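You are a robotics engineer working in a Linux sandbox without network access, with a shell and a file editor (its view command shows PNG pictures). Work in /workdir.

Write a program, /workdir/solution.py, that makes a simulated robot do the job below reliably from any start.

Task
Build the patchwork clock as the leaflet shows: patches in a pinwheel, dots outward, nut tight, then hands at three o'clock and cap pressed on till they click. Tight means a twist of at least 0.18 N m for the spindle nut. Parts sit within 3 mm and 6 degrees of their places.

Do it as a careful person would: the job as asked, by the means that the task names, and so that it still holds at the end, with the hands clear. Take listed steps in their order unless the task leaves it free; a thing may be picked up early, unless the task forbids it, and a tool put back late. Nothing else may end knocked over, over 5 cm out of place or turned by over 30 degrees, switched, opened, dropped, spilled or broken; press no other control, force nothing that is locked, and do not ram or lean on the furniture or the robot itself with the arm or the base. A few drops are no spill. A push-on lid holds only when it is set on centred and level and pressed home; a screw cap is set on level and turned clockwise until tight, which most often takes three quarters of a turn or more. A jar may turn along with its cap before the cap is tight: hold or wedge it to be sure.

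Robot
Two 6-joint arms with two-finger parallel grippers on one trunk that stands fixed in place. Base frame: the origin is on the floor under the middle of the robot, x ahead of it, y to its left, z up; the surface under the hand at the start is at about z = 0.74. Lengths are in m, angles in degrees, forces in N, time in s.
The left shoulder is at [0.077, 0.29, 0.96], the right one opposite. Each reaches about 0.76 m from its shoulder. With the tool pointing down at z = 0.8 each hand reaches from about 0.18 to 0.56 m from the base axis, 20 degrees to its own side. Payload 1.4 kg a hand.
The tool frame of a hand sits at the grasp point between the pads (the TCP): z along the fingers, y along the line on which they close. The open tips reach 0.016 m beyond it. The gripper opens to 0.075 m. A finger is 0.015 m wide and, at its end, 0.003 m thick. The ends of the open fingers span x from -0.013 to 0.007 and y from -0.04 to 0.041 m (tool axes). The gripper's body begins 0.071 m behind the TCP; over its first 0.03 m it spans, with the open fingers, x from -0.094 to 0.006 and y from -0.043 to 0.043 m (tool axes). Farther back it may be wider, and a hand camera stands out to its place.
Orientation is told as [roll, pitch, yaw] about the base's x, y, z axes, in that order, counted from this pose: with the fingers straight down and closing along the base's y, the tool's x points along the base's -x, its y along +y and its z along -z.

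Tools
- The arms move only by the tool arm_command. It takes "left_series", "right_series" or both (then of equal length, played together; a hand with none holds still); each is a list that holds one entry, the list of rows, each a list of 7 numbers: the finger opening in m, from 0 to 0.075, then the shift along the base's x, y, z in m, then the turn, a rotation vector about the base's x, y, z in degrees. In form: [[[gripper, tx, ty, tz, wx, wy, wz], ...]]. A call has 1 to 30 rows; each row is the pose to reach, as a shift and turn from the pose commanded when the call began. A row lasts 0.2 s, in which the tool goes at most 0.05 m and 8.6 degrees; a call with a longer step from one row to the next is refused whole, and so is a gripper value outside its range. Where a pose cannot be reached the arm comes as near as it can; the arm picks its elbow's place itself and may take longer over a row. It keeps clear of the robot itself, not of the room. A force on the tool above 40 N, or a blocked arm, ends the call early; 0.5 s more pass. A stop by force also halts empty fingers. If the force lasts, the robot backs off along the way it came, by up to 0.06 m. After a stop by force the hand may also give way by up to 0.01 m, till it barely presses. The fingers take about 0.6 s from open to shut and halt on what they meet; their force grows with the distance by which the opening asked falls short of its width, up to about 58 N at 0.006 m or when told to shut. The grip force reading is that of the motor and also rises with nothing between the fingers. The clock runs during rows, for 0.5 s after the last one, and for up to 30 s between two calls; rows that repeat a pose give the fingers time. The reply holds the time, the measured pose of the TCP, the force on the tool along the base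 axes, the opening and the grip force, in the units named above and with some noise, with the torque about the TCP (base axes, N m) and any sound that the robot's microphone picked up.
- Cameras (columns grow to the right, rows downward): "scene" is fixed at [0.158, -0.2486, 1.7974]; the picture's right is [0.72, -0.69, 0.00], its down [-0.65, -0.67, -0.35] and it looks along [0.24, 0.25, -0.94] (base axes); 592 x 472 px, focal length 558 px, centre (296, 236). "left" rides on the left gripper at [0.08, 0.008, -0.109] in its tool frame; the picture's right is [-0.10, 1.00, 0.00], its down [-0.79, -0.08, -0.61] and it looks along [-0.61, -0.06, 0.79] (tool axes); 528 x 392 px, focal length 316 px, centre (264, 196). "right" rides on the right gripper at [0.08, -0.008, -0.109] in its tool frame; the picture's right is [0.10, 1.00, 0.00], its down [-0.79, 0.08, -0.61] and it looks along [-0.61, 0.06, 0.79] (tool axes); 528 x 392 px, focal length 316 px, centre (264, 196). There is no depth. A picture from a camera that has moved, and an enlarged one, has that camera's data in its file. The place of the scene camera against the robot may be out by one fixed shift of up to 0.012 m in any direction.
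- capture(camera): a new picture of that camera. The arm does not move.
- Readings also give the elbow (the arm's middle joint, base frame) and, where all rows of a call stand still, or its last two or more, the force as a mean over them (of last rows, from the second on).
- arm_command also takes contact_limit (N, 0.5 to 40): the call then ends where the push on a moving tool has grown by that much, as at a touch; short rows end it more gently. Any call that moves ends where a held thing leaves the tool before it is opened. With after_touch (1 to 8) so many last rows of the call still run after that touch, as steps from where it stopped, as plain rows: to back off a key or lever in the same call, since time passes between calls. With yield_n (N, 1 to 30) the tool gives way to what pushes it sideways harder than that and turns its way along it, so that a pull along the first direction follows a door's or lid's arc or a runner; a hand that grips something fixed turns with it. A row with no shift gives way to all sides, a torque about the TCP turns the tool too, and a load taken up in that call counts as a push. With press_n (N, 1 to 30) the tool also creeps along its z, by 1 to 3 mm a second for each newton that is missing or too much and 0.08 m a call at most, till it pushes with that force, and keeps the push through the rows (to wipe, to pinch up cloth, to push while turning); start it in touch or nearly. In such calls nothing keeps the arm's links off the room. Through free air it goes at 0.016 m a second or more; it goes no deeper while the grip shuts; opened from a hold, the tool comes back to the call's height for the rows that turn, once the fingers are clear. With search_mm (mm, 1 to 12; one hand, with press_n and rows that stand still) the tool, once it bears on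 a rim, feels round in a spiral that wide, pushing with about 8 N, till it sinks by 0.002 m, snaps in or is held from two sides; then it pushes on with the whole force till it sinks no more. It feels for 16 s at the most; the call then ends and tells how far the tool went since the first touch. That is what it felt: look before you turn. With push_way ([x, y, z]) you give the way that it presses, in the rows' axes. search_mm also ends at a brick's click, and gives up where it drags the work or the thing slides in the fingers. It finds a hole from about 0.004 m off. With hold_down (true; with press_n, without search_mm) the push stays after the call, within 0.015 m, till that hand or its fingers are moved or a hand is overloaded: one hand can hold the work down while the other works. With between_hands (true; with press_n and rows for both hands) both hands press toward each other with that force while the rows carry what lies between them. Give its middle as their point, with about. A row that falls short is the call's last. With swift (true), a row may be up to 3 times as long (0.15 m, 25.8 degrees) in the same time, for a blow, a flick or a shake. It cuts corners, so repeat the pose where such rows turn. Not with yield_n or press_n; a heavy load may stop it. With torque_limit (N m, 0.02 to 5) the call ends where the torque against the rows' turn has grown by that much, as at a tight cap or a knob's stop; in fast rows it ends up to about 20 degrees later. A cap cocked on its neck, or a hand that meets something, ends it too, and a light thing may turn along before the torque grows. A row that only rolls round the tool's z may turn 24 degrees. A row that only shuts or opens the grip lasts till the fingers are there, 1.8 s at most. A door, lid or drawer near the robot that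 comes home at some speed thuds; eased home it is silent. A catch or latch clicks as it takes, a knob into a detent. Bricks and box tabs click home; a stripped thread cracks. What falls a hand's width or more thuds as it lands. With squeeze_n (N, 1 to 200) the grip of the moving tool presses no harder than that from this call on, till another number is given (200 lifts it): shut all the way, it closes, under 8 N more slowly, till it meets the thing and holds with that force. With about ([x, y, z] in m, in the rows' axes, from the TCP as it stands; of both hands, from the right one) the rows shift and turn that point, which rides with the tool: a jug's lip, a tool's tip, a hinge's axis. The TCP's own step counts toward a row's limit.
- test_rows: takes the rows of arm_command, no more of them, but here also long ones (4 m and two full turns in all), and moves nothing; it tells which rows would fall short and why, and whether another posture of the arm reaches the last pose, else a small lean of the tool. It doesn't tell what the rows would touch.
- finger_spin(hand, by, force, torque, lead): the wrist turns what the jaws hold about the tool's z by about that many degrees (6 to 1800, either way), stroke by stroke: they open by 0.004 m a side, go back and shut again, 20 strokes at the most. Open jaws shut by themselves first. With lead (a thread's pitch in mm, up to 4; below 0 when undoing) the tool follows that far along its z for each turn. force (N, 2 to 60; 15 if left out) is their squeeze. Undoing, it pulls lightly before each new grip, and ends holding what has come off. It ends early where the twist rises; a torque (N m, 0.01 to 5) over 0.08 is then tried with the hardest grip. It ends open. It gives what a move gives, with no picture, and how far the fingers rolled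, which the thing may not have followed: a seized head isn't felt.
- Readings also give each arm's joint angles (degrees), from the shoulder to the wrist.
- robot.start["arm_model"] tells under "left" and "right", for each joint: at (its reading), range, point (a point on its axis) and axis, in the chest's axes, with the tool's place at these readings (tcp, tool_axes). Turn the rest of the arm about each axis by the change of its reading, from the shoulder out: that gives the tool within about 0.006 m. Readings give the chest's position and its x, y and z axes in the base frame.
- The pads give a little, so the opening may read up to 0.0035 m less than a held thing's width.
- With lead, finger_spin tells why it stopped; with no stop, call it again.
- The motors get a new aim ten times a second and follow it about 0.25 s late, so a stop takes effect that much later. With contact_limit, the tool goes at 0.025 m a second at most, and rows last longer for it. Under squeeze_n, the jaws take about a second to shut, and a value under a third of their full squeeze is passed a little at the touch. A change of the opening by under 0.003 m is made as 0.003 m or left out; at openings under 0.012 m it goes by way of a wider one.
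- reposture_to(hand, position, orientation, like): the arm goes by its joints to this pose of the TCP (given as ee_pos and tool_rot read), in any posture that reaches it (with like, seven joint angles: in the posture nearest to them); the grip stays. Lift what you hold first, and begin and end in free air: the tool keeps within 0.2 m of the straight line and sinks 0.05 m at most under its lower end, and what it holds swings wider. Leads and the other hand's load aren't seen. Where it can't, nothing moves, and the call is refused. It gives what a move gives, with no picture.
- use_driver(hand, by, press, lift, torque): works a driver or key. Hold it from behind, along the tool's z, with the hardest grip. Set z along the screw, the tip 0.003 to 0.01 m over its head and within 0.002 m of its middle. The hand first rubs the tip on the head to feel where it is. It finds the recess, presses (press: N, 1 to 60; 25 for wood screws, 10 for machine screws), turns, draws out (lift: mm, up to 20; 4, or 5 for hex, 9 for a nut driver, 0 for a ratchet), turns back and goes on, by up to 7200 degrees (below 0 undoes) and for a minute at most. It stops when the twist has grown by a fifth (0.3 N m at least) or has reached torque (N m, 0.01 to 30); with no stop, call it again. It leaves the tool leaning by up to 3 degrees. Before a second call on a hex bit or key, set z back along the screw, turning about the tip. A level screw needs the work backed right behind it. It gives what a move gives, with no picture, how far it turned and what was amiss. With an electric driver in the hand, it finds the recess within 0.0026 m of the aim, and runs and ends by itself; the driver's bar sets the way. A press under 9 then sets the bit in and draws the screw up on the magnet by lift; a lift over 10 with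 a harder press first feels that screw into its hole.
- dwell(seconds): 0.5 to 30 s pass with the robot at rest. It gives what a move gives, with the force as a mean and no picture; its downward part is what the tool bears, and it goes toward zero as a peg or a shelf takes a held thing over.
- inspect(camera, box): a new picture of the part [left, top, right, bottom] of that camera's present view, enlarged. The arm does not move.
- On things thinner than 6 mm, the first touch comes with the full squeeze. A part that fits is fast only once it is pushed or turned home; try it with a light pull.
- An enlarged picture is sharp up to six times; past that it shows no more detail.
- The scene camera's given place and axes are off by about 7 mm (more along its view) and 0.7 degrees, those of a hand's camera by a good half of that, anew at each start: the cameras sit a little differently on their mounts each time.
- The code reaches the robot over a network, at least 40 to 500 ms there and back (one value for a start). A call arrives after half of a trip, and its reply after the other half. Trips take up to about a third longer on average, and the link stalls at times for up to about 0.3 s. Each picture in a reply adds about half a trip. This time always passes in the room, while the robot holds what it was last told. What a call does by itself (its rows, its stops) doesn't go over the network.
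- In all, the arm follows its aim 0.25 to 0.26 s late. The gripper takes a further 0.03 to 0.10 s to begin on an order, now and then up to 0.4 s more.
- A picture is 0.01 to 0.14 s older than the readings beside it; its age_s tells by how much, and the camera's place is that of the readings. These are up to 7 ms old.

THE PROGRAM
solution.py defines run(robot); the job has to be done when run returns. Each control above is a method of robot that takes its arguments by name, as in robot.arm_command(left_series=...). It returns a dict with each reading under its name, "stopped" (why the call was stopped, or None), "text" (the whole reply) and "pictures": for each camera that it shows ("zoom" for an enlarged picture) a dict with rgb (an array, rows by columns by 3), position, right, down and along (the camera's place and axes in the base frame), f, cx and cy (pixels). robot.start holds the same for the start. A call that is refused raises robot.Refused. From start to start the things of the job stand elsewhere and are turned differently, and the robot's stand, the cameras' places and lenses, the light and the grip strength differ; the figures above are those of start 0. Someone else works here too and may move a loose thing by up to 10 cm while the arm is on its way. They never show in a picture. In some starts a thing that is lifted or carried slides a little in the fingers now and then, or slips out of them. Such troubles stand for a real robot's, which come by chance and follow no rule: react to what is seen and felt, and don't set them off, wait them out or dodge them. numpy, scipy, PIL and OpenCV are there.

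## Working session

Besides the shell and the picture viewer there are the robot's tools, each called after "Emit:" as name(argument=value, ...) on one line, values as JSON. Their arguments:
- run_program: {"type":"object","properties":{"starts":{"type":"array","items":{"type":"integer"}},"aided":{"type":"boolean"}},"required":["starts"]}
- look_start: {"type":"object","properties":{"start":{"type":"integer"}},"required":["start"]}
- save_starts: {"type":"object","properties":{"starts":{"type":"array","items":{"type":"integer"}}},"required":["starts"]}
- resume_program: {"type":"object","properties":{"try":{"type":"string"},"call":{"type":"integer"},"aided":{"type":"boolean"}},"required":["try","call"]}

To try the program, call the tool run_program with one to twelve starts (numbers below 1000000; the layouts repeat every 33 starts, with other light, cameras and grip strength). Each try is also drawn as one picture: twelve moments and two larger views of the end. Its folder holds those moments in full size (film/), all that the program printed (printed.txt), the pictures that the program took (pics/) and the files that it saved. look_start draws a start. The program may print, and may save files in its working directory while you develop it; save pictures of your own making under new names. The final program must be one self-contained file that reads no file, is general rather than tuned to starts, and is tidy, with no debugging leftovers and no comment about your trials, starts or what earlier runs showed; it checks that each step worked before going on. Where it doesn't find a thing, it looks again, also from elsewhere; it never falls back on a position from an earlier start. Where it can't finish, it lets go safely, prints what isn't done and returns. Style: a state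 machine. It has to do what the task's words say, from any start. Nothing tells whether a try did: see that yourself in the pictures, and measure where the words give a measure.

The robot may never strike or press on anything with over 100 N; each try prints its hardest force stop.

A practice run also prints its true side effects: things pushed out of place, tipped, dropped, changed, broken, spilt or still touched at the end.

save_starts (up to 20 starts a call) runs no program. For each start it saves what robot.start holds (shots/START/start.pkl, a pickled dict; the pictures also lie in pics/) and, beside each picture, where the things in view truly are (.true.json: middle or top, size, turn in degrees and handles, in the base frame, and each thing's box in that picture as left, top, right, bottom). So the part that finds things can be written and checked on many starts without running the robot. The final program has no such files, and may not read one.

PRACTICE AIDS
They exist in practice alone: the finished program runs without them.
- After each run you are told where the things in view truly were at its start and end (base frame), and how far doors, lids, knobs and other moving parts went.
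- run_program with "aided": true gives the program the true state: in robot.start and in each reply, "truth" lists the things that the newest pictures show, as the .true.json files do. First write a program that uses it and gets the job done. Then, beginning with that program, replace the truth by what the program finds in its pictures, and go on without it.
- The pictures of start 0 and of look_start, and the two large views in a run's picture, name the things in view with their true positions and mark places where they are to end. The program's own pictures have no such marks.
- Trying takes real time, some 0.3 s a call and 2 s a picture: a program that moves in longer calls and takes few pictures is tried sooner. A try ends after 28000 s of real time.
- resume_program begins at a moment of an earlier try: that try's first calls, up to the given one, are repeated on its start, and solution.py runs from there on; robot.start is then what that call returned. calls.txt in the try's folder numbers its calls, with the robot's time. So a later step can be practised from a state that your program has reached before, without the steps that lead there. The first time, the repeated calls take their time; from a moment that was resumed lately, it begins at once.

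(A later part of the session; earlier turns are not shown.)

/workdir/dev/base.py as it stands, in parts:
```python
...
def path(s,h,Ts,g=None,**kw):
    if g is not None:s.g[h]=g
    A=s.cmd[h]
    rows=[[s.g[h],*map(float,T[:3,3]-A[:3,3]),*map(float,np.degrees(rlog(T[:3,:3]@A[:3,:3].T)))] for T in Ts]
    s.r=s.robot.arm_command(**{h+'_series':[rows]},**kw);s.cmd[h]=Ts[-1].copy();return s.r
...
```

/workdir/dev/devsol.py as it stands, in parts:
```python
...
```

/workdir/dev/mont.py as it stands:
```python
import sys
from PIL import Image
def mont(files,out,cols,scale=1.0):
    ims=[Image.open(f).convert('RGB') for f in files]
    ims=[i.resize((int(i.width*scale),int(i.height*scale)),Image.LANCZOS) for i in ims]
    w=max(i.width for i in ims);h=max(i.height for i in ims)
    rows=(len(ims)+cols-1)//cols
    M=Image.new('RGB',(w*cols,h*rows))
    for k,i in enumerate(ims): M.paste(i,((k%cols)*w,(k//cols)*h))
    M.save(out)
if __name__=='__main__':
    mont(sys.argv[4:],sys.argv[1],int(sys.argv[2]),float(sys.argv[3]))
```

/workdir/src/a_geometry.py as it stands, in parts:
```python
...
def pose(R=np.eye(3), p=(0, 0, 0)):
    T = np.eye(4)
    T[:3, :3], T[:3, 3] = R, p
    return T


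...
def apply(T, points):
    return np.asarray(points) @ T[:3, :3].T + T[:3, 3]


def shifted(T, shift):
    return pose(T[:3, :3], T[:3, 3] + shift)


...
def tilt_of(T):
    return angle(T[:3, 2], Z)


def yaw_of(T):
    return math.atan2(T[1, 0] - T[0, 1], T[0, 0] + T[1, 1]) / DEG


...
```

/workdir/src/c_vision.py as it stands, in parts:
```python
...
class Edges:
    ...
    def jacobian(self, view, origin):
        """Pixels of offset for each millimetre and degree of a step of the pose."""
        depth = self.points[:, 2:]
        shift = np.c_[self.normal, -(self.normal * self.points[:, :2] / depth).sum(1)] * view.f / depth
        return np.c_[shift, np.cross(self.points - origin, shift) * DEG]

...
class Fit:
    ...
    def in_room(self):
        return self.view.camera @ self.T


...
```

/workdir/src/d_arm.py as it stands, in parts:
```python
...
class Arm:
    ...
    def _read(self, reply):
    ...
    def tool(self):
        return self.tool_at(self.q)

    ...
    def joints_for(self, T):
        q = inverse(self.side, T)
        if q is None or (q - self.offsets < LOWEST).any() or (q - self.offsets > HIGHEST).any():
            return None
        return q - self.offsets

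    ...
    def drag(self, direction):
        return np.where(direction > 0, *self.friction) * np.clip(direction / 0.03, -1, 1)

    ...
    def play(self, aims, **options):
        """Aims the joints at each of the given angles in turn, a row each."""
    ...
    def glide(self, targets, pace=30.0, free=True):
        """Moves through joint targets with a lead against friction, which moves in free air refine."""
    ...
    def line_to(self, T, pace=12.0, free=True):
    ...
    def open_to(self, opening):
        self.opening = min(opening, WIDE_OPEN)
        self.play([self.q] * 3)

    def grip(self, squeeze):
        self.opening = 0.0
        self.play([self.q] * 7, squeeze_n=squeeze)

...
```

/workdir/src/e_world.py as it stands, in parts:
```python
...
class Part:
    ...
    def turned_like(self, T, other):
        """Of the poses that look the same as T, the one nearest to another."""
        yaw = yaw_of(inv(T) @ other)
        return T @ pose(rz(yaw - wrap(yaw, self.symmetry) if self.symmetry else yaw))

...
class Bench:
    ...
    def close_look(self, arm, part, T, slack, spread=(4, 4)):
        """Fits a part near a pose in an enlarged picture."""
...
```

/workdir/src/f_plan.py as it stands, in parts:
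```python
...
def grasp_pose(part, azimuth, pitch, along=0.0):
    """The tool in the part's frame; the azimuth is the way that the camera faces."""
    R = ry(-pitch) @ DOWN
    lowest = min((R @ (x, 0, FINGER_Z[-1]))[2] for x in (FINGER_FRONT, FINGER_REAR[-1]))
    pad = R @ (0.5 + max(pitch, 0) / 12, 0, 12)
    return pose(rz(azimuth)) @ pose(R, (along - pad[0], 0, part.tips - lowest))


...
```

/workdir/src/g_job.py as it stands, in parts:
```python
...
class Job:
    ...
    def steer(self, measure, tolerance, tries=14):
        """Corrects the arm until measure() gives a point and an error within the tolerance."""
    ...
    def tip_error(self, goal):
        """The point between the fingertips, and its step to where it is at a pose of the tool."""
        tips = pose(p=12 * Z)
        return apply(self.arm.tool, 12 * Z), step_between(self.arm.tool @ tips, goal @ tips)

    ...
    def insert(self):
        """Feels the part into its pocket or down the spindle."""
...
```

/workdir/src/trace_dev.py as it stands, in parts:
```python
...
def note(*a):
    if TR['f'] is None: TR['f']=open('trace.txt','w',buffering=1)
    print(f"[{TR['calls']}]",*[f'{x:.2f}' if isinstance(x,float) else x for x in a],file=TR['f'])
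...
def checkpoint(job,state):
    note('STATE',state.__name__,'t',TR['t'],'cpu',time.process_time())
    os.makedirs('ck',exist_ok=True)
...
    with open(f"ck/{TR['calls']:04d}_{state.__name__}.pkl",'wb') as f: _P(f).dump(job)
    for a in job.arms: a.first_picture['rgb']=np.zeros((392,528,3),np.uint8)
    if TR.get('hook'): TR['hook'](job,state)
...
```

```bash
cd /workdir && cat src/c_vision.py | sed -n 1,230p; cat solution.py; cat dev/devsol.py; cat src/trace_dev.py
```

```text
from b_shapes import *  #DEV


# ---------------------------------------------------------------- seeing

# Range of hue, weights of log red, green and blue that give the strength, and its least value.
COLOURS = {
    "red": ((-25, 10), (1, -1, 0), 0.45),
    "brown": ((8, 31), (2, -2, 0), 0.5),
    "brass": ((22, 60), (0.4, 0.4, -0.8), 0.5),
    "yellow": ((38, 64), (0, 1, -1), 0.5),
    "green": ((95, 157), (-1, 1, 0), 0.25),
    "teal": ((158, 200), (-1, 1, 0), 0.35),
    "blue": ((205, 245), (-1, 0, 1), 0.45),
}
BLACKEST_OTHER = 0.62


def sample(image, pixels):
    pixels = pixels.astype(np.float32)
    return cv2.remap(image, pixels[..., 0], pixels[..., 1], cv2.INTER_LINEAR, borderMode=cv2.BORDER_REPLICATE)


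class View:
    """A picture, the camera's pose in the room, and the bodies that hide things from it."""

    def __init__(self, picture, camera, gripper):
        self.rgb = np.ascontiguousarray(picture["rgb"], np.uint8)
        self.image = cv2.GaussianBlur(self.rgb.astype(np.float32), (0, 0), 0.8)
        self.f, self.centre = picture["f"], np.array([picture["cx"], picture["cy"]]) - 0.5
        self.size = np.array(self.rgb.shape[1::-1])
        self.camera, self.gripper, self.blockers = camera, gripper, gripper
        self._strengths = {}

    def behind(self, hulls):
        """The same view, allowing for more bodies of the room that hide things."""
        view, into_camera = copy.copy(self), inv(self.camera)
        view.blockers = self.gripper + [hull.moved(into_camera) for hull in hulls]
        return view

    def project(self, points):
        return self.f * points[..., :2] / np.maximum(points[..., 2:], 1.0) + self.centre

    def rays(self, pixels):
        flat = (np.asarray(pixels, float) - self.centre) / self.f
        return unit(np.concatenate([flat, np.ones_like(flat[..., :1])], -1))

    def on_level(self, pixels, z):
        """Where the pixels' rays meet the level z of the room."""
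        rays, eye = self.rays(pixels) @ self.camera[:3, :3].T, self.camera[:3, 3]
        return eye + rays * (z - eye[2]) / np.minimum(rays[..., 2:], -1e-3)

    def contains(self, pixels, margin=4):
        return ((pixels > margin) & (pixels < self.size - 1 - margin)).all(-1)

    def strength(self, colour):
        """How strongly each pixel shows a colour, and the least that a thing of that colour shows."""
        if colour not in self._strengths:
            if colour in COLOURS:
                (low, high), weights, least = COLOURS[colour]
                hue = cv2.cvtColor(self.image, cv2.COLOR_RGB2HSV)[..., 0]
                gate = np.clip(((high - low) / 2 + 3 - np.abs(wrap(hue - (low + high) / 2))) / 3, 0, 1)
                value = gate * cv2.transform(cv2.log(self.image + 10), np.array([weights], np.float32))
            elif colour == "black":
                value, least = -cv2.log((cv2.max(self.image[..., 0], self.image[..., 1]) + 10) / 265), BLACKEST_OTHER
            else:
                value, least = cv2.log((self.image[..., 0] + 10) / 265), -1.6
            self._strengths[colour] = value, least
        return self._strengths[colour]

    def paint(self, canvas, corners, value, origin=(0, 0), scale=1.0):
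        pixels = np.clip((self.project(corners) - origin) * scale, -2e4, 2e4)
        cv2.fillConvexPoly(canvas, cv2.convexHull(np.rint(pixels * 8).astype(np.int32)), value, shift=3)

    def hidden(self):
        if "hidden" not in self._strengths:
            mask = np.zeros(self.rgb.shape[:2], np.uint8)
            for hull in self.gripper:
                self.paint(mask, hull.corners, 1)
            self._strengths["hidden"] = cv2.dilate(mask, np.ones((int(self.f / 70) | 1,) * 2, np.uint8)) > 0
        return self._strengths["hidden"]

    def shows(self, points):
        """Whether each point of the room is in the picture and not behind the gripper."""
        pixels = self.project(apply(inv(self.camera), points))
        column, row = np.clip(pixels, 0, self.size - 1).astype(int).T
        return self.contains(pixels) & ~self.hidden()[row, column]

    def colour_at(self, colour, points):
        strength, least = self.strength(colour)
        return sample(strength, self.project(apply(inv(self.camera), points))[None])[0] > least

    def draw(self, shape, T, origin, scale, size):
        """A small picture of the labels that the shape would show."""
        canvas, eye = np.zeros((size, size), np.uint8), inv(T)[:3, 3]
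        order = range(len(shape.pieces))
        for i in order if eye[2] > 0 else reversed(order):
            self.paint(canvas, apply(T, shape.pieces[i].corners), shape.labels[i], origin, scale)
        for corners, normal, label in shape.marks:
            if label == LIGHT and (eye - corners[0]) @ normal > 0:
                self.paint(canvas, apply(T, corners), label, origin, scale)
        return canvas


class Edges:
    """The edges of a shape at a pose, each matched to the likeliest edge of the picture near it."""

    def __init__(self, view, shape, T, reach):
        points, tangent, out, kind, weight, glossy = shape.visible_edges(T)
        pixels = view.project(points)
        rays, distance = unit(points), norm(points, axis=1)
        hit = first_hit(view.blockers, rays, 0.5)
        keep = view.contains(pixels) & (hit > distance)
        if shape.colour == "black":
            kind = np.where(np.isfinite(hit), CREASE, kind)
        self.share_seen = weight[keep].sum() / max(weight.sum(), 1e-9)
        self.points, self.pixels, self.kind, self.weight = points[keep], pixels[keep], kind[keep], weight[keep]
        along = unit(view.project(self.points + 0.1 * tangent[keep]) - self.pixels)
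        self.normal = along[:, ::-1] * (1, -1)
        outward = view.project(self.points + 0.1 * out[keep]) - self.pixels
        self.normal *= np.where((self.normal * outward).sum(1) < 0, -1, 1)[:, None]
        self.offset, self.quality, self.coloured = np.zeros((3, len(self.points)))
        if len(self.points):
            self._match(view, shape.colour, along, glossy[keep], reach)

    def _match(self, view, colour, along, glossy, reach):
        window = int(np.clip(reach / 2.5, 3, 8))
        steps = np.arange(-reach - window, reach + window + 1)
        line = self.pixels[:, None] + steps[:, None] * self.normal[:, None]
        profile = sum(sample(view.image, line + k * along[:, None]) for k in (-1.2, 0, 1.2)) / 3
        slope = norm(np.gradient(profile, axis=1), axis=2)
        middle = np.arange(window, len(steps) - window)

        def sides(values):
            total = np.cumsum(np.pad(values, ((0, 0), (1, 0))), axis=1)
            return ((total[:, middle] - total[:, middle - window]) / window,
                    (total[:, middle + window + 1] - total[:, middle + 1]) / window)

        strength, least = view.strength(colour)
        inner, outer = sides(sample(strength, line))
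        light_in, light_out = sides(np.log(profile.min(2) + 10))
        peak, kind = slope[:, middle], self.kind[:, None]
        own = np.clip((inner - least) / 0.15 + 1, 0, 1)
        own_beyond, step = outer > least - 0.1, 4 * peak / (norm(profile[:, middle], axis=2) + 15)
        contrast = np.select([kind == OUTLINE, kind == LIGHT_INSIDE, kind == DARK_INSIDE],
                             [own * (inner - outer), light_in - light_out, light_out - light_in],
                             own * own_beyond * step)
        sheen = glossy[:, None] * (1 - own) * np.clip((np.exp(light_in) - 90) / 30, 0, 1)
        contrast = np.maximum(contrast, sheen * (own_beyond | (kind == OUTLINE)) * np.minimum(step, 0.1))
        quality = np.tanh(contrast / 0.25) * np.clip((peak - 1.0) / 3, 0, 1)
        quality *= (peak >= slope[:, middle - 1]) & (peak > slope[:, middle + 1])
        best = (quality * np.sqrt(peak) * np.exp(-(steps[middle] / reach) ** 2)).argmax(1)
        rows, at = np.arange(len(best)), middle[best]
        before, here, after = (slope[rows, at + k] for k in (-1, 0, 1))
        self.offset = steps[at] + np.clip((after - before) / np.maximum(4 * here - 2 * (before + after), 1e-6), -1, 1)
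        self.quality, self.coloured = quality[rows, best], own[rows, best]

    def jacobian(self, view, origin):
        """Pixels of offset for each millimetre and degree of a step of the pose."""
        depth = self.points[:, 2:]
        shift = np.c_[self.normal, -(self.normal * self.points[:, :2] / depth).sum(1)] * view.f / depth
        return np.c_[shift, np.cross(self.points - origin, shift) * DEG]

    def score(self, tolerance):
        weight = self.weight * np.where(self.kind == CREASE, 0.4, 1)
        found = weight * np.minimum(self.quality / 0.25, 1) * np.exp(-(self.offset / tolerance) ** 2 / 2)
        pale = found @ ((self.kind <= CREASE) & (self.coloured < 0.3))
        sure = found.sum() - pale
        return (sure + min(0.8 * pale, 2 * sure)) / (weight.sum() + 2)


class Fit:
    """The pose of a shape in a camera's frame, refined on the edges of the picture."""

    def __init__(self, view, shape, T, slack, spread=(30, 30), prior=None):
        """Searches up to slack millimetres from T; spread is how far it may be from the prior."""
        self.view, self.shape = view, shape
        prior = T if prior is None else prior
        scale = view.f / max(T[2, 3], 30)
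        stiffness = np.diag(np.repeat(spread, 3) ** -2.0) if np.ndim(spread) == 1 else spread
        reach, self.noise = min(slack * scale, 45), 0.35 + 0.05 * scale
        last = max(3, int(3 * self.noise))
        reaches = []
        while reach > last:
            reaches.append(int(reach))
            reach *= 0.7
        for reach in reaches + [last] * 3:
            edges = Edges(view, shape, T, reach)
            J, pull, step = edges.jacobian(view, T[:3, 3]), step_between(T, prior), np.zeros(6)
            for width in np.geomspace(reach * 0.6, max(reach / 6, self.noise), 4):
                weight = edges.weight * edges.quality / (1 + ((edges.offset - J @ step) / width / 1.5) ** 2) ** 2
                weighted = J.T * weight / (2 * width) ** 2
                self.information = weighted @ J
                step = np.linalg.solve(self.information + stiffness, weighted @ edges.offset + stiffness @ pull)
            T = stepped(T, step / max(1, norm(step[3:]) / 10))
        self.T, self.edges = T, Edges(view, shape, T, last)
        self.score, self.share_seen = self.edges.score(1.5 * self.noise), self.edges.share_seen

    @property
    def in_room(self):
        return self.view.camera @ self.T


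def spots(view, colour, level, smallest, largest):
    """The places, at a level of the room, of the sharply bounded spots of a colour and a size in mm2."""
    strength, least = view.strength(colour)
    sharpness = cv2.morphologyEx(strength, cv2.MORPH_GRADIENT, np.ones((3, 3), np.uint8)) * ~view.hidden()
    found = []
    for threshold in least + np.arange(0, 1.5 if colour == "black" else 0.75, 0.12):
        mask = ((strength > threshold) & ~view.hidden()).astype(np.uint8)
        for contour in cv2.findContours(mask, cv2.RETR_LIST, cv2.CHAIN_APPROX_NONE)[0]:
            area, rim = -cv2.contourArea(contour, True), contour[:, 0]
            if area > 12:
                place = view.on_level(rim.mean(0), level)
                if smallest < area * (apply(inv(view.camera), place)[2] / view.f) ** 2 < largest:
                    found.append((np.percentile(sharpness[rim[:, 1], rim[:, 0]], [20, 50]).mean(), place))
    kept = []
    for clearness, place in sorted(found, key=lambda entry: -entry[0]):
        if clearness > 0.12 and all(norm(place - other) > 18 for other in kept):
            kept.append(place)
    return kept


def edge_field(strength, seen, faint):
    """A field whose sum over a region tells how well sharp edges enclose it."""
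    slope_y, slope_x = np.gradient(cv2.GaussianBlur(strength, (0, 0), 1))
    steepness = np.hypot(slope_x, slope_y)
    gain = seen * steepness / (steepness ** 2 + faint ** 2)
    return -np.gradient(slope_x * gain, axis=1) - np.gradient(slope_y * gain, axis=0)

import sys; sys.path.insert(0,'/workdir/dev')
from devsol import *
def hook(job,state):
    if state.__name__=='screw' or job.troubles>3: raise StopIteration
def run(robot): main(robot,hook=hook,skip=('strip','patch'))
import os
os.environ['OPENBLAS_NUM_THREADS']='1'
import sys,traceback
sys.path.insert(0,'/workdir/src')
from g_job import *
def main(robot,resume=None,hook=None,after=None,pics=True,skip=()):
    TR["skip"]=skip
    robot=Counted(robot);TR['pics']=pics;TR['hook']=hook
    try:
        if resume: job,state=restore(resume,robot)
        else: job=Job(robot);state=job.begin
        if after: after(job,state)
        else: job.run(state)
    except StopIteration: pass
    except Exception:
        note(traceback.format_exc());print(traceback.format_exc()[-600:])
    note('END',TR['t'])
import numpy as np, cv2, os, time, pickle
np.set_printoptions(precision=2,suppress=True,linewidth=250)
TR={'f':None,'calls':0,'t':0,'n':0,'truth':{},'skip':()}
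def note(*a):
    if TR['f'] is None: TR['f']=open('trace.txt','w',buffering=1)
    print(f"[{TR['calls']}]",*[f'{x:.2f}' if isinstance(x,float) else x for x in a],file=TR['f'])
def heard(arm,reply):
    TR['t']=reply.get('time_s')
    for l in reply['text'].split('\n'):
        if l and not l.startswith(('left_','right_','time_s','chest','left joints allow','right joints allow')): note('   TEXT',l[:400])
def show(tag,*fits,view=None):
    if not TR.get('pics'): return
    v=view or fits[0].view;im=v.rgb.copy()
    for k,f in enumerate(fits):
        e=f.edges
        for u,q,d in zip(e.pixels,e.quality,e.offset):
            im[int(round(u[1])),int(round(u[0]))]=c=(0,255,255) if q>.15 and abs(d)<1.5*f.noise else (255,0,255)
            if v.f>400: cv2.circle(im,tuple(int(x) for x in np.rint(u*8)),5,c,-1,cv2.LINE_AA,3)
    t=f"{TR['calls']} {tag} "+' '.join(f'{f.score:.2f}' for f in fits)
    cv2.putText(im,t,(3,385),0,.5,(0,0,0),3);cv2.putText(im,t,(3,385),0,.5,(255,255,255))
    os.makedirs('dbg',exist_ok=True);TR['n']+=1
    cv2.imwrite(f"dbg/{TR['calls']:04d}_{TR['n']%100:02d}_{tag.replace(' ','-')}.jpg",im[...,::-1],[cv2.IMWRITE_JPEG_QUALITY,90,cv2.IMWRITE_JPEG_SAMPLING_FACTOR,cv2.IMWRITE_JPEG_SAMPLING_FACTOR_444])
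def keep(tag,**kw):
    if not TR.get('pics'): return
    os.makedirs('keep',exist_ok=True)
    for k,v in kw.items():
        if hasattr(v,'rgb'): kw[k]=dict(rgb=v.rgb,f=v.f,cx=v.centre[0]+.5,cy=v.centre[1]+.5,camera=v.camera,gripper=[(h.corners,h.planes) for h in v.gripper],blockers=[(h.corners,h.planes) for h in v.blockers])
    pickle.dump(kw,open(f"keep/{TR['calls']:04d}_{tag.replace(' ','-')}.pkl",'wb'))
class Counted:
    def __init__(s,robot): s._r=robot;s.start=robot.start;s.Refused=robot.Refused
    def __getattr__(s,k):
        f=getattr(s._r,k)
        def g(**kw):
            TR['calls']+=1;r=f(**kw)
            for t in r.get('truth') or []: TR['truth'][t['name']]=t
            return r
        return g
class _P(pickle.Pickler):
    def persistent_id(s,o): return 'robot' if isinstance(o,Counted) else None
def checkpoint(job,state):
    note('STATE',state.__name__,'t',TR['t'],'cpu',time.process_time())
    os.makedirs('ck',exist_ok=True)
    for a in job.arms: a.first_picture['rgb']=None
    with open(f"ck/{TR['calls']:04d}_{state.__name__}.pkl",'wb') as f: _P(f).dump(job)
    for a in job.arms: a.first_picture['rgb']=np.zeros((392,528,3),np.uint8)
    if TR.get('hook'): TR['hook'](job,state)
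def restore(path,robot):
    class U(pickle.Unpickler):
        def persistent_load(s,i): return robot
    job=U(open(path,'rb')).load();n,st=os.path.basename(path)[:-4].split('_',1);TR['calls']=int(n)
    import e_world
    for a in job.arms: a.first_picture['rgb']=np.zeros((392,528,3),np.uint8)
    for p,q in zip(job.bench.parts,e_world.parts_in_order()):
        for k,v in vars(q).items():
            if k in('shape','seats','tips','entry','body','hub') or not hasattr(p,k): setattr(p,k,v)
    fresh=e_world.Bench()
    for k,v in vars(fresh).items():
        if k.endswith('shape') or not hasattr(job.bench,k): setattr(job.bench,k,v)
    if robot is not None:
        import g_job
        st0=robot.start;robot.start=pickle.load(open('/workdir/shots/0/start.pkl','rb'));j=g_job.Job(robot);robot.start=st0
        for o,n in [(job,j)]+list(zip(job.arms,j.arms)):
            for k,v in vars(n).items():
                if not hasattr(o,k): setattr(o,k,v)
    return job,getattr(job,st,None)
def dump_world(job):
    from a_geometry import yaw_of,tilt_of,apply
    for p in job.bench.parts:
        note('   ',p.name,*((apply(p.T,p.shape.middle),yaw_of(p.T),tilt_of(p.T)) if p.T is not None else ('missing',)))
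def tell_choice(job,tag,c,T):
    if c.arm is None: return note(tag,'none')
    note(tag,c.arm.name,float(c.cost),'open',float(c.opening),c.T[:3,3],*(('q',c.arm.joints_for(T@c.T),'pitch',float(np.degrees(np.arctan2(-c.T[2,0],-c.T[2,2])))) if T is not None else ()))
def moved(kind,arm,q0,what,par,free):
    with open('moves.pkl','ab') as f: pickle.dump((TR['calls'],kind,arm.name,q0,what,arm.q,par,free,arm.force,arm.torque),f)
```

```bash
cd /workdir && ls runs | tail -5; dev/tr 019_start1 170 216 '' 200 | tail -40; cat dev/tr; cat dev/dm.py
```

```text
017_start1
018_start7
019_start1
019_start2
019_start24
[170] approach 0.61 [0.83 2.7 -0. -0. -0. 0.] [1.56 0.57 -0.7 1.15 1.77 -0.] 0.00
[170] STATE pick t 264.30
[172] steer [-1.36 0.05 -0.53 -0.17 0.11 0.49]
[174] steer [-1.32 0.31 -4.35 0.1 0.46 -0.41]
[176] steer [0.34 0.6 1.07 0.11 -0.05 -0.55]
[178] steer [0.16 -0.39 0.18 -1.52 -0.36 -0.03]
[181] held 0.52 0.76 [0.81 -0.24 -0.98 1.03 1.62 -0.1] w 23.00
[181] STATE carry t 279.30
[181] seating right 2.07 open 41.22 [0. 0. 18.]
[181] STATE bring t 279.30
[183] held 0.58 0.75 [-0.09 0.06 0.1 -0.32 -0.34 0.03] w 23.00
[184] STATE align t 285.30
[185] held 0.54 0.75 [-0.04 0.01 0.04 -0.15 -0.15 -0.03] w 23.00
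[186] seat [2.33 -0.72 -53.3 -0.67 0.22 0.] gap 16.30 F [-3.5 -3.7 -1.4]
[188] held 0.57 0.75 [-0.12 0.02 0.15 -0.07 -0.13 0.01] w 23.00
[189] seat [-2.45 -1.78 -45.68 -0.44 0.85 0.] gap 8.68 F [-2.4 -1.8 -1.4]
[191] held 0.60 0.74 [-0.14 0.03 0.16 -0.11 -0.59 0.01] w 23.00
[192] seat [1.23 1.03 -45.69 0.06 0.54 0.] gap 8.69 F [-0.2 -0.1 -0.4]
[194] held 0.57 0.74 [0.11 -0.01 -0.15 0.03 0.11 -0.] w 23.00
[195] seat [0.97 -0.23 -45.86 -0.26 0.47 -0.] gap 8.86 F [-2.4 -1.8 0.1]
[197] held 0.56 0.75 [0.03 0.01 -0.04 -0.04 0.01 0.] w 23.00
[198] seat [1.86 0.99 -39.79 0.11 0.13 -0.] gap 2.79 F [5.4 4.3 0.5]
[200] held 0.55 0.75 [0.17 -0.07 -0.23 0.43 0.04 0.04] w 23.00
[201] seat [0.36 0.1 -38.55 0.31 0.49 0.] gap 1.55 F [-0.4 -1.4 -1.]
[203] held 0.55 0.75 [-0.09 0.03 0.08 -0.58 -0.13 -4.69] w 23.00
[204] seat [-0.35 -0.3 -38.24 0.07 0.79 0.] gap 1.24 F [4. 2.8 0.8]
[206] held 0.55 0.76 [0.19 -0.05 -0.21 0.21 0.21 -0.1] w 23.00
[207] seat [0.25 -0.08 -38.44 0.41 0.5 -0.] gap 1.44 F [2.7 1.5 0.1]
[207] STATE insert t 303.70
[208] TEXT the right tool went since the first touch: [0.0002, 0.0001, -0.0002]
[208] pressed 4 [4.2 3.6 8.2] [-0.12 1.21 4.67 -6.34 0.12 0.29]
[210] held 0.56 0.62 [0.6 0.1 0.66 0.15 1.82 0.02] w 23.00
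[211] insert [-0.48 -0.08 -8.47 0.2 -1.01 0.]
[212] TEXT the right tool went since the first touch: [0.0, -0.0001, -0.0002]
[212] pressed 4 [7.6 6. 7.4] [-0.07 -0.71 1.33 -1.16 0.19 0.22]
[214] held 0.55 0.65 [1.09 -0.15 -1.58 1.32 1.1 4.99] w 23.00
[215] insert [0.78 0.1 -9.7 0.34 -1.84 0.]
[215] STATE screw t 346.70
[215] END 346.70
#!/bin/bash
# tr RUN from to [regex] [width]
awk -v a=$2 -v b=$3 '{n=substr($1,2)+0} n>=a && n<=b' /workdir/runs/$1/trace.txt | grep -E "${4:-.}" | sed -E 's/  +/ /g; s/\[ /[/g; s/ \]/]/g; s/ cpu .*//' | cut -c1-${5:-150}
import sys,glob,os
from mont import mont
# dm.py rundir from to [pattern] [step]
d=glob.glob('/workdir/runs/'+sys.argv[1])[0];a,b=int(sys.argv[2]),int(sys.argv[3]);pat=sys.argv[4] if len(sys.argv)>4 else ''
F=[f for f in sorted(glob.glob(d+'/dbg/*.jpg')) if a<=int(os.path.basename(f).split('_')[0])<=b and pat in os.path.basename(f)]
n=int(sys.argv[5]) if len(sys.argv)>5 else 9
if len(F)>n: F=[F[round(i*(len(F)-1)/(n-1))] for i in range(n)]
mont(F,'/workdir/dev/m1.png',3 if n<=9 else 4,1.0 if n<=9 else .75)
```

```bash
cd /workdir && python3 dev/dm.py 019_start1 206 215 '' 6 && cat > solution.py <<'EOF'
import sys; sys.path.insert(0,'/workdir/dev')
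from devsol import *
def tr(job,tag):
    r=job.robot.capture(camera='scene')
    T={t['name']:t for t in r['truth']}
    out=[]
    for k,t in T.items():
        if any(w in k for w in('nut','clock','square')): out.append((k[:12],{a:b for a,b in t.items() if a not in('name','box','size')}))
    note(tag,out)
def after(job,state):
    arm=job.arm
    note('tool',tilt_of(arm.tool@pose(DOWN)),arm.q,job.held)
    tr(job,'before')
    for i in range(4):
        r=job.robot.finger_spin(hand=arm.name,by=720,force=15,torque=0.25,lead=1.5)
        arm._read(r);note('spin',r['stopped'],r['time_s'],arm.q,arm.force,arm.torque,arm.tool[:3,3])
        tr(job,'after')
def run(robot): main(robot,resume='/workdir/runs/019_start1/ck/0215_screw.pkl',after=after)
EOF
```

```text
(no output)
```

Emit:
resume_program(try="019_start1", call=215, aided=true)

```text
start 1: the program ran to its end; ended at 480 s after 9 calls; force stops 0; side effects: clock centre is still touched; picture: runs/020_start1/film.png
truly, at the start (base frame, m): clock board middle [0.443, -0.009, 0.782], turned -89.0 degrees; clock patch middle [0.357, 0.148, 0.756], turned 98.0 degrees; clock patch middle [0.36, 0.234, 0.757], turned -36.0 degrees; clock patch middle [0.574, 0.178, 0.756], turned -179.0 degrees; clock patch middle [0.576, 0.283, 0.756], turned 41.0 degrees; hour strip middle [0.562, -0.136, 0.753], turned -87.0 degrees; hour strip middle [0.55, -0.202, 0.753], turned -90.0 degrees; hour strip middle [0.558, -0.284, 0.753], turned 58.0 degrees; hour strip middle [0.476, -0.258, 0.753], turned -86.0 degrees; centre square middle [0.423, -0.128, 0.755], turned 49.0 degrees; spindle nut middle [0.458, -0.204, 0.75], turned 125.0 degrees; hour hand middle [0.381, -0.182, 0.757],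 turned 166.0 degrees; minute hand middle [0.28, -0.267, 0.744], turned -141.0 degrees; clock parts board middle [0.48, -0.23, 0.746], turned -90.0 degrees; patch board middle [0.465, 0.215, 0.743], turned -90.0 degrees
truly, at the end (base frame, m): clock board middle [0.442, -0.002, 0.782], turned -88.0 degrees; clock patch middle [0.357, 0.148, 0.756], turned 98.0 degrees; clock patch middle [0.36, 0.234, 0.757], turned -36.0 degrees; clock patch middle [0.574, 0.178, 0.756], turned -179.0 degrees; clock patch middle [0.576, 0.283, 0.756], turned 41.0 degrees; hour strip middle [0.562, -0.136, 0.753], turned -87.0 degrees; hour strip middle [0.55, -0.202, 0.753], turned -90.0 degrees; hour strip middle [0.558, -0.284, 0.753], turned 58.0 degrees; hour strip middle [0.476, -0.258, 0.753], turned -86.0 degrees; centre square middle [0.43, -0.001, 0.779], turned 45.0 degrees; spindle nut middle [0.43, -0.002, 0.801], turned 132.0 degrees; hour hand middle [0.381, -0.182, 0.757], turned 166.0 degrees; minute hand middle [0.28, -0.267, 0.744], turned -141.0 degrees; clock parts board middle [0.48, -0.23, 0.746], turned -90.0 degrees; patch board middle [0.465, 0.215, 0.743], turned -90.0 degrees; clock leaflet middle [0.762, -0.081, 0.873], turned -91.0 degrees
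```

View /workdir/dev/m1.png

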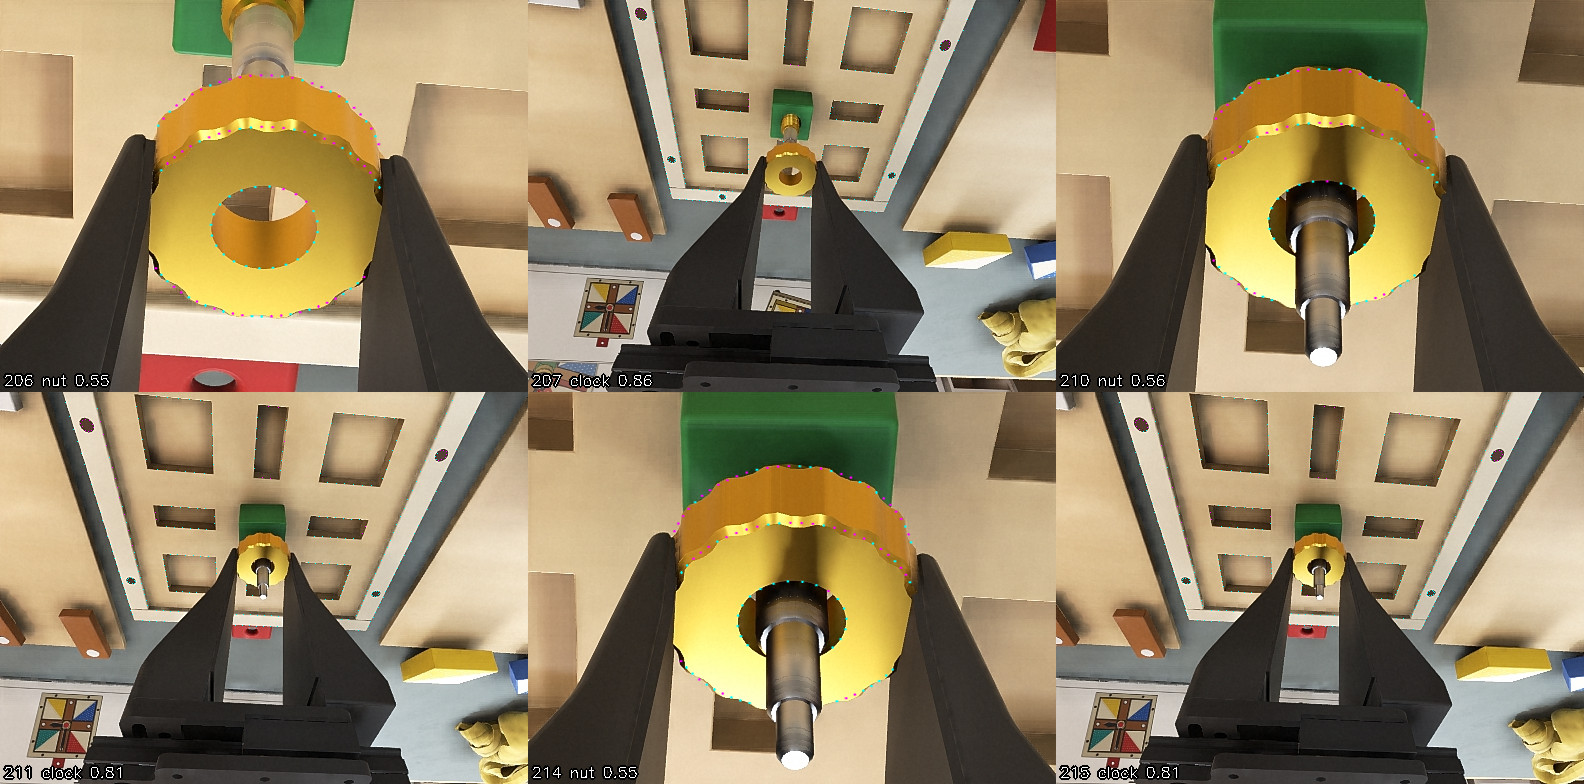

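```bash
cd /workdir && dev/tr 020_start1 0 999 '' 420; ls runs/020_start1 runs/020_start1/film
```

```text
[215] tool 6.92 [35.89 56.17 58.72 59.54 -2.49 -32.1] [[-0.26 -0.95 -0.15 3.59]
 [0.01 0.15 -0.99 15.72]
 [0. 0. 0. 1.]]
[216] before [('clock board', {'centre': [0.444, -0.007, 0.782], 'yaw': -88.0, 'tilt': 0, 'foot_top_z': [0.74, 0.825]}), ('clock patch', {'centre': [0.576, 0.283, 0.756], 'yaw': 41.0, 'tilt': 13, 'foot_top_z': [0.736, 0.776]}), ('centre squar', {'centre': [0.432, -0.008, 0.779], 'yaw': 95.0, 'tilt': 0, 'foot_top_z': [0.77, 0.788]}), ('spindle nut', {'centre': [0.432, -0.008, 0.801], 'yaw': -156.0, 'tilt': 0, 'foot_to
[217] TEXT fingers rolled: 63.0
[217] TEXT strokes: 4
[217] spin None 411.10 [33.98 45.93 84.64 46.32 -2.51 -117.19] [-3.8 -2.5 0.3] [0.03 -0.05 0.03] [431.12 -4.61 789.21]
[218] after [('clock board', {'centre': [0.443, -0.007, 0.782], 'yaw': -88.0, 'tilt': 0, 'foot_top_z': [0.74, 0.825]}), ('clock patch', {'centre': [0.576, 0.283, 0.756], 'yaw': 41.0, 'tilt': 13, 'foot_top_z': [0.736, 0.776]}), ('centre squar', {'centre': [0.432, -0.007, 0.779], 'yaw': 98.0, 'tilt': 0, 'foot_top_z': [0.77, 0.788]}), ('spindle nut', {'centre': [0.431, -0.007, 0.801], 'yaw': 141.0, 'tilt': 0, 'foot_top_
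[219] TEXT stopped: the force on the tool changed by as much as was asked; the commanded pose is now the measured one
[219] TEXT fingers rolled: 2.0
[219] TEXT strokes: 2
[219] spin the force on the tool changed by as much as was asked; the commanded pose is now the measured one 469.40 [33.67 47.29 82.19 51.39 -2.61 -116.5] [0. 0.2 2.6] [-0.07 0.23 0.07] [423.85 -12.74 786.83]
[220] after [('clock board', {'centre': [0.447, -0.007, 0.782], 'yaw': -88.0, 'tilt': 0, 'foot_top_z': [0.74, 0.825]}), ('clock patch', {'centre': [0.576, 0.283, 0.756], 'yaw': 41.0, 'tilt': 13, 'foot_top_z': [0.736, 0.776]}), ('centre squar', {'centre': [0.435, -0.007, 0.779], 'yaw': 96.0, 'tilt': 0, 'foot_top_z': [0.77, 0.788]}), ('spindle nut', {'centre': [0.435, -0.007, 0.801], 'yaw': 141.0, 'tilt': 0, 'foot_top_
[221] TEXT fingers rolled: 0.0
[221] TEXT strokes: 0
[221] TEXT stopped: the jaws are shut, and hold nothing
[221] spin the jaws are shut, and hold nothing 476.60 [33.51 47.28 82.17 50.99 -3.4 -116.8] [0.3 0.6 0.2] [-0.04 -0.07 -0.04] [427.69 -14.63 786.79]
[222] after [('clock board', {'centre': [0.442, -0.002, 0.782], 'yaw': -88.0, 'tilt': 0, 'foot_top_z': [0.74, 0.825]}), ('clock patch', {'centre': [0.576, 0.283, 0.756], 'yaw': 41.0, 'tilt': 13, 'foot_top_z': [0.736, 0.776]}), ('centre squar', {'centre': [0.43, -0.001, 0.779], 'yaw': 45.0, 'tilt': 0, 'foot_top_z': [0.77, 0.788]}), ('spindle nut', {'centre': [0.43, -0.002, 0.801], 'yaw': 132.0, 'tilt': 0, 'foot_top_z'
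[223] TEXT fingers rolled: 0.0
[223] TEXT strokes: 0
[223] TEXT stopped: the jaws are shut, and hold nothing
[223] spin the jaws are shut, and hold nothing 479.20 [33.51 47.28 82.17 50.99 -3.4 -116.8] [1. -0.5 0.2] [-0.04 -0.06 -0.05] [427.69 -14.63 786.79]
[224] after [('clock board', {'centre': [0.442, -0.002, 0.782], 'yaw': -88.0, 'tilt': 0, 'foot_top_z': [0.74, 0.825]}), ('clock patch', {'centre': [0.576, 0.283, 0.756], 'yaw': 41.0, 'tilt': 13, 'foot_top_z': [0.736, 0.776]}), ('centre squar', {'centre': [0.43, -0.001, 0.779], 'yaw': 45.0, 'tilt': 0, 'foot_top_z': [0.77, 0.788]}), ('spindle nut', {'centre': [0.43, -0.002, 0.801], 'yaw': 132.0, 'tilt': 0, 'foot_top_z'
[224] END 479.20
runs/020_start1:
calls.txt
film
film.png
pics
printed.txt
solution.py
trace.txt

runs/020_start1/film:
00_0s.png
01_25s.png
02_45s.png
03_75s.png
04_103s.png
05_124s.png
06_154s.png
07_212s.png
08_277s.png
09_348s.png
10_469s.png
11_480s.png
```

View /workdir/runs/020_start1/film.png

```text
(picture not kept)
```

```bash
cd /workdir && cat > dev/nutx.py <<'EOF'
from devsol import *
def tru(job,tag,cam=None):
    if cam: job.robot.capture(camera=cam)
    T=TR['truth']
    note(tag,*[f"{k[:9]} {np.array(t['centre'])*1000} y{t['yaw']} t{t['tilt']} {np.array(t['foot_top_z'])*1000}" for k,t in T.items() if k in('clock board','centre square','spindle nut')])
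def around(T,p,a,lift=0): return pose(p=p+lift*Z)@pose(rz(a))@pose(p=-p)@T
def stroke(job,F=4,end=-105,pace=6.5):
    arm=job.arm;tool=arm.tool;p=apply(tool@job.held,job.part.hub)
    path=[]
    for a in np.arange(1,60)*-pace:
        q=arm.joints_for(around(tool,p,a,a/360*1.5))
        if q is None or q[5]<end or q[2]<28: break
        path.append(q)
    path=np.array(path);steps=np.diff(path,axis=0,prepend=[arm.q])
    aims=[]
    for q,s in zip(path,steps):
        lead=jacobian(arm.side,q+arm.offsets,p).T@np.r_[np.array([0,0,-F])/1000/DEG,0,0,0]/STIFFNESS
        aims.append(q+arm.drag(s)+lead)
    q0=arm.q
    arm.play(aims+[aims[-1]]*2)
    note('stroke',len(path)*pace,'q',arm.q,'lag',arm.aim-arm.q,'F',arm.force,'T',arm.torque,'w',arm.width,'dp',apply(arm.tool@job.held,job.part.hub)-p)
    arm.play([arm.q])
def regrip(job,pitch=14,start=100,squeeze=15):
    arm,part=job.arm,job.part
    nut=arm.tool@job.held;p=nut[:3,3]
    arm.open_to(50);job.held=None
    arm.line_to(shifted(arm.tool,8*Z),6,False)
    az0=yaw_of(arm.tool@pose(DOWN));path=[]
    for a in np.arange(1,60)*6.5:
        q=arm.joints_for(pose(p=p+8*Z)@grasp_pose(part,az0+a,pitch))
        if q is None or q[5]>start or q[2]<28: break
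        path.append(q);az=az0+a
    arm.glide(path)
    grasp=grasp_pose(part,az,pitch);S={'T':pose(p=p),'slack':8}
    def measure():
        fit=job.bench.close_look(arm,part,S['T'],S['slack'],(S['slack'],2));S['slack']=2
        note('   nut',fit.score,fit.in_room[:3,3],tilt_of(fit.in_room))
        if fit.score>.35: S['T']=part.turned_like(fit.in_room,np.eye(4))
        return job.tip_error(pose(p=apply(S['T'],part.hub)-part.hub)@grasp)
    job.steer(measure,(1.2,1.5,0.9,2.5,2.5,6))
    job.held=inv(arm.tool)@S['T'];job.held[1,3]=0
    arm.grip(squeeze)
EOF
cat > solution.py <<'EOF'
import sys; sys.path.insert(0,'/workdir/dev')
from nutx import *
def after(job,state):
    arm=job.arm
    tru(job,'before',arm.name)
    for i in range(8):
        stroke(job)
        tru(job,'after',arm.name)
        regrip(job)
        checkpoint(job,job.screw)
def run(robot): main(robot,resume='/workdir/runs/019_start1/ck/0215_screw.pkl',after=after)
EOF
```

```text
(no output)
```

Emit:
resume_program(try="019_start1", call=215, aided=true)

```text
start 1: the program ran to its end; ended at 633 s after 137 calls; force stops 0; side effects: clock nut is still touched; picture: runs/021_start1/film.png
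truly, at the start (base frame, m): clock board middle [0.443, -0.009, 0.782], turned -89.0 degrees; clock patch middle [0.357, 0.148, 0.756], turned 98.0 degrees; clock patch middle [0.36, 0.234, 0.757], turned -36.0 degrees; clock patch middle [0.574, 0.178, 0.756], turned -179.0 degrees; clock patch middle [0.576, 0.283, 0.756], turned 41.0 degrees; hour strip middle [0.562, -0.136, 0.753], turned -87.0 degrees; hour strip middle [0.55, -0.202, 0.753], turned -90.0 degrees; hour strip middle [0.558, -0.284, 0.753], turned 58.0 degrees; hour strip middle [0.476, -0.258, 0.753], turned -86.0 degrees; centre square middle [0.423, -0.128, 0.755], turned 49.0 degrees; spindle nut middle [0.458, -0.204, 0.75], turned 125.0 degrees; hour hand middle [0.381, -0.182, 0.757], turned 166.0 degrees; minute hand middle [0.28, -0.267, 0.744], turned -141.0 degrees; clock parts board middle [0.48, -0.23, 0.746], turned -90.0 degrees; patch board middle [0.465, 0.215, 0.743], turned -90.0 degrees
truly, at the end (base frame, m): clock board middle [0.445, -0.006, 0.782], turned -88.0 degrees; clock patch middle [0.357, 0.148, 0.756], turned 98.0 degrees; clock patch middle [0.36, 0.234, 0.757], turned -36.0 degrees; clock patch middle [0.574, 0.178, 0.756], turned -179.0 degrees; clock patch middle [0.576, 0.283, 0.756], turned 41.0 degrees; hour strip middle [0.476, -0.258, 0.753], turned -86.0 degrees; centre square middle [0.433, -0.007, 0.779], turned 95.0 degrees; spindle nut middle [0.433, -0.007, 0.796], turned -103.0 degrees; hour hand middle [0.381, -0.182, 0.757], turned 166.0 degrees; minute hand middle [0.28, -0.267, 0.744], turned -141.0 degrees; patch board middle [0.465, 0.215, 0.743], turned -90.0 degrees; clock parts board middle [0.48, -0.23, 0.746], turned -90.0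 degrees; clock leaflet middle [0.762, -0.081, 0.873], turned -91.0 degrees
```

```bash
cd /workdir && dev/tr 021_start1 0 999 'stroke|after|before|TEXT|STATE|Error|line' 260; dev/tr 021_start1 0 250 'steer|  nut'
```

```text
[216] before clock boa [444. -7. 782.] y-88.0 t0 [740. 825.] centre sq [432. -8. 779.] y95.0 t0 [770. 788.] spindle n [432. -8. 801.] y-156.0 t0 [797. 806.]
[217] stroke 71.50 q [35.32 50.78 68.84 62.34 -6.09 -103.3] lag [0.38 -0.45 1.92 1.11 0.26 -1.] F [4.5 3. 2.8] T [0. -0.21 0.09] w 23.00 dp [-2.34 0.88 -0.63]
[219] after clock boa [444. -7. 782.] y-88.0 t0 [740. 825.] centre sq [432. -8. 779.] y95.0 t0 [770. 788.] spindle n [432. -8. 801.] y132.0 t0 [797. 806.]
[228] STATE screw t 376.30
[230] stroke 195.00 q [37.95 54.9 61.21 68.41 -13.29 -100.21] lag [-0.07 2.02 -0.39 1.29 1.38 -1.] F [-7.5 -5.9 1.1] T [-0.03 -0.01 0.09] w 23.80 dp [-1.46 0.1 -5.72]
[232] after clock boa [444. -7. 782.] y-88.0 t0 [740. 825.] centre sq [432. -8. 779.] y95.0 t0 [770. 788.] spindle n [432. -7. 800.] y-42.0 t0 [796. 805.]
[254] STATE screw t 420.70
[256] stroke 195.00 q [38.24 54.28 62.49 67.6 -13.3 -101.29] lag [0.12 2.26 -0.49 1.39 1. -0.76] F [-6.4 -5.8 1.7] T [-0.06 -0.02 0.08] w 23.80 dp [-2.07 1.33 -4.73]
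[258] after clock boa [444. -7. 782.] y-88.0 t0 [740. 825.] centre sq [431. -8. 779.] y95.0 t0 [770. 788.] spindle n [432. -8. 800.] y137.0 t0 [795. 804.]
[268] STATE screw t 453.60
[270] stroke 195.00 q [38.16 53.93 63.72 66.4 -12.92 -102.2] lag [0.32 2.36 -0.78 1.82 0.81 -0.77] F [-6.8 -6.1 2.1] T [-0.08 -0.01 0.1] w 23.80 dp [-2.63 1.81 -5.69]
[272] after clock boa [444. -7. 782.] y-88.0 t0 [740. 825.] centre sq [432. -8. 779.] y95.0 t0 [770. 788.] spindle n [432. -8. 799.] y-44.0 t0 [794. 803.]
[284] STATE screw t 488.40
[286] stroke 201.50 q [38. 55.17 62.19 67.6 -12.72 -103.08] lag [0.04 1.86 -0.87 2.26 0.57 -0.89] F [-5.9 -3.8 0.8] T [-0.02 -0.03 0.11] w 23.80 dp [-3.08 2.56 -10.18]
[288] after clock boa [444. -7. 782.] y-88.0 t0 [740. 825.] centre sq [432. -8. 780.] y95.0 t4 [770. 789.] spindle n [432. -7. 798.] y135.0 t0 [794. 803.]
[304] STATE screw t 527.50
[306] stroke 201.50 q [37.91 55.31 60.47 69.67 -12.9 -103.8] lag [-0.23 2.69 -0.55 1.23 1.1 -1.09] F [-7.9 -5.8 3.6] T [-0.03 -0.13 0.09] w 25.40 dp [-1.77 0.24 -2.63]
[308] after clock boa [444. -7. 782.] y-88.0 t0 [740. 825.] centre sq [432. -8. 779.] y95.0 t0 [770. 788.] spindle n [432. -7. 797.] y-64.0 t0 [793. 802.]
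[316] STATE screw t 558.70
[318] stroke 201.50 q [38.18 54. 63.29 67.19 -12.81 -104.41] lag [0.28 2.61 -0.5 1.5 0.72 -1.09] F [-7. -6.6 4.] T [-0.01 -0.07 0.08] w 23.80 dp [-2.97 2.34 -2.96]
[320] after clock boa [444. -7. 782.] y-88.0 t0 [740. 825.] centre sq [432. -8. 779.] y95.0 t0 [770. 788.] spindle n [432. -7. 796.] y89.0 t0 [792. 801.]
[328] STATE screw t 590.00
[330] stroke 195.00 q [38.25 53.92 63.72 65.81 -13.33 -98.98] lag [0.26 2.85 -0.73 1.55 0.88 -0.81] F [-6. -6.1 3.1] T [-0.05 -0.09 0.07] w 25.40 dp [-2.09 0.95 -2.5]
[332] after clock boa [444. -7. 782.] y-88.0 t0 [740. 825.] centre sq [432. -8. 779.] y95.0 t0 [770. 788.] spindle n [432. -7. 796.] y-103.0 t0 [791. 800.]
[352] STATE screw t 632.70
[225] nut 0.53 [430.74 -0.1 798.28] 2.15
[225] steer [0.75 -0.75 -10.02 -0.43 0.13 -0.1]
[227] nut 0.52 [431.18 -0.13 798.6] 1.93
[227] steer [-0.68 -0.65 -0.2 -0.09 0.22 0.1]
[237] nut 0.58 [430.4 0.5 796.72] 1.60
[237] steer [-0.54 -1.56 -6.89 -0.63 -0.07 0.55]
[239] nut 0.54 [429.97 1.27 796.23] 1.29
[239] steer [1.1 2.25 4.25 0.44 -0.93 0.69]
[241] nut 0.53 [429.78 1.33 796.27] 1.49
[241] steer [1.17 0.81 1.87 -0.04 -0.92 0.67]
[243] nut 0.53 [431.35 0.86 797.37] 1.41
[243] steer [1.56 0.99 1.8 -0.13 -0.5 0.73]
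[245] nut 0.54 [431.11 0.19 797.05] 1.62
[245] steer [0.05 0.16 1.54 -0.11 -0.11 0.7]
[247] nut 0.54 [430.33 0.31 795.94] 1.31
[247] steer [-1.17 0.98 -1.08 -0.2 -0.11 0.83]
[249] nut 0.55 [431.17 -0.76 796.85] 1.41
[249] steer [0.78 -0.72 5.56 -0.15 -0.82 0.85]
```

```bash
cd /workdir && cat > solution.py <<'EOF'
import sys; sys.path.insert(0,'/workdir/dev')
from nutx import *
def after(job,state):
    arm=job.arm
    tru(job,'before',arm.name)
    for i in range(7):
        stroke(job,0)
        tru(job,'after',arm.name)
        regrip(job,squeeze=15)
        checkpoint(job,job.screw)
def run(robot): main(robot,resume='/workdir/runs/021_start1/ck/0352_screw.pkl',after=after)
EOF
```

```text
(no output)
```

Emit:
resume_program(try="021_start1", call=352, aided=true)

```text
start 1: the program ran to its end; ended at 775 s after 61 calls; force stops 0; side effects: none; picture: runs/022_start1/film.png
truly, at the start (base frame, m): clock board middle [0.443, -0.009, 0.782], turned -89.0 degrees; clock patch middle [0.357, 0.148, 0.756], turned 98.0 degrees; clock patch middle [0.36, 0.234, 0.757], turned -36.0 degrees; clock patch middle [0.574, 0.178, 0.756], turned -179.0 degrees; clock patch middle [0.576, 0.283, 0.756], turned 41.0 degrees; hour strip middle [0.562, -0.136, 0.753], turned -87.0 degrees; hour strip middle [0.55, -0.202, 0.753], turned -90.0 degrees; hour strip middle [0.558, -0.284, 0.753], turned 58.0 degrees; hour strip middle [0.476, -0.258, 0.753], turned -86.0 degrees; centre square middle [0.423, -0.128, 0.755], turned 49.0 degrees; spindle nut middle [0.458, -0.204, 0.75], turned 125.0 degrees; hour hand middle [0.381, -0.182, 0.757], turned 166.0 degrees; minute hand middle [0.28, -0.267, 0.744], turned -141.0 degrees; clock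 parts board middle [0.48, -0.23, 0.746], turned -90.0 degrees; patch board middle [0.465, 0.215, 0.743], turned -90.0 degrees
truly, at the end (base frame, m): clock board middle [0.433, -0.01, 0.782], turned -99.0 degrees; clock patch middle [0.357, 0.148, 0.756], turned 98.0 degrees; clock patch middle [0.36, 0.234, 0.757], turned -36.0 degrees; clock patch middle [0.574, 0.178, 0.756], turned -179.0 degrees; clock patch middle [0.576, 0.283, 0.756], turned 41.0 degrees; hour strip middle [0.562, -0.136, 0.753], turned -87.0 degrees; hour strip middle [0.55, -0.202, 0.753], turned -90.0 degrees; hour strip middle [0.558, -0.284, 0.753], turned 58.0 degrees; hour strip middle [0.476, -0.258, 0.753], turned -86.0 degrees; centre square middle [0.421, -0.008, 0.779], turned 84.0 degrees; spindle nut middle [0.421, -0.008, 0.792], turned -169.0 degrees; hour hand middle [0.381, -0.182, 0.757], turned 166.0 degrees; minute hand middle [0.28, -0.267, 0.744], turned -141.0 degrees; clock parts board middle [0.48, -0.23, 0.746], turned -90.0 degrees; patch board middle [0.465, 0.215, 0.743], turned -90.0 degrees; clock leaflet middle [0.762, -0.081, 0.873], turned -91.0 degrees
ck (most recent call last):
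  File "/workdir/dev/devsol.py", line 12, in main
    if after: after(job,state)
              ~~~~~^^^^^^^^^^^
  File "solution.py", line 7, in after
    stroke(job,0)
    ~~~~~~^^^^^^^
  File "/workdir/dev/nutx.py", line 20, in stroke
    arm.play(aims+[aims[-1]]*2)
    ~~~~~~~~^^^^^^^^^^^^^^^^^^^
  File "/workdir/src/d_arm.py", line 152, in play
    raise Trouble(f"the {self.name} arm was stopped: {reply['stopped']}")
d_arm.Trouble: the right arm was stopped: stopped in row 24 (right hand): the held thing left the tool; the commanded pose is now the measured one
```

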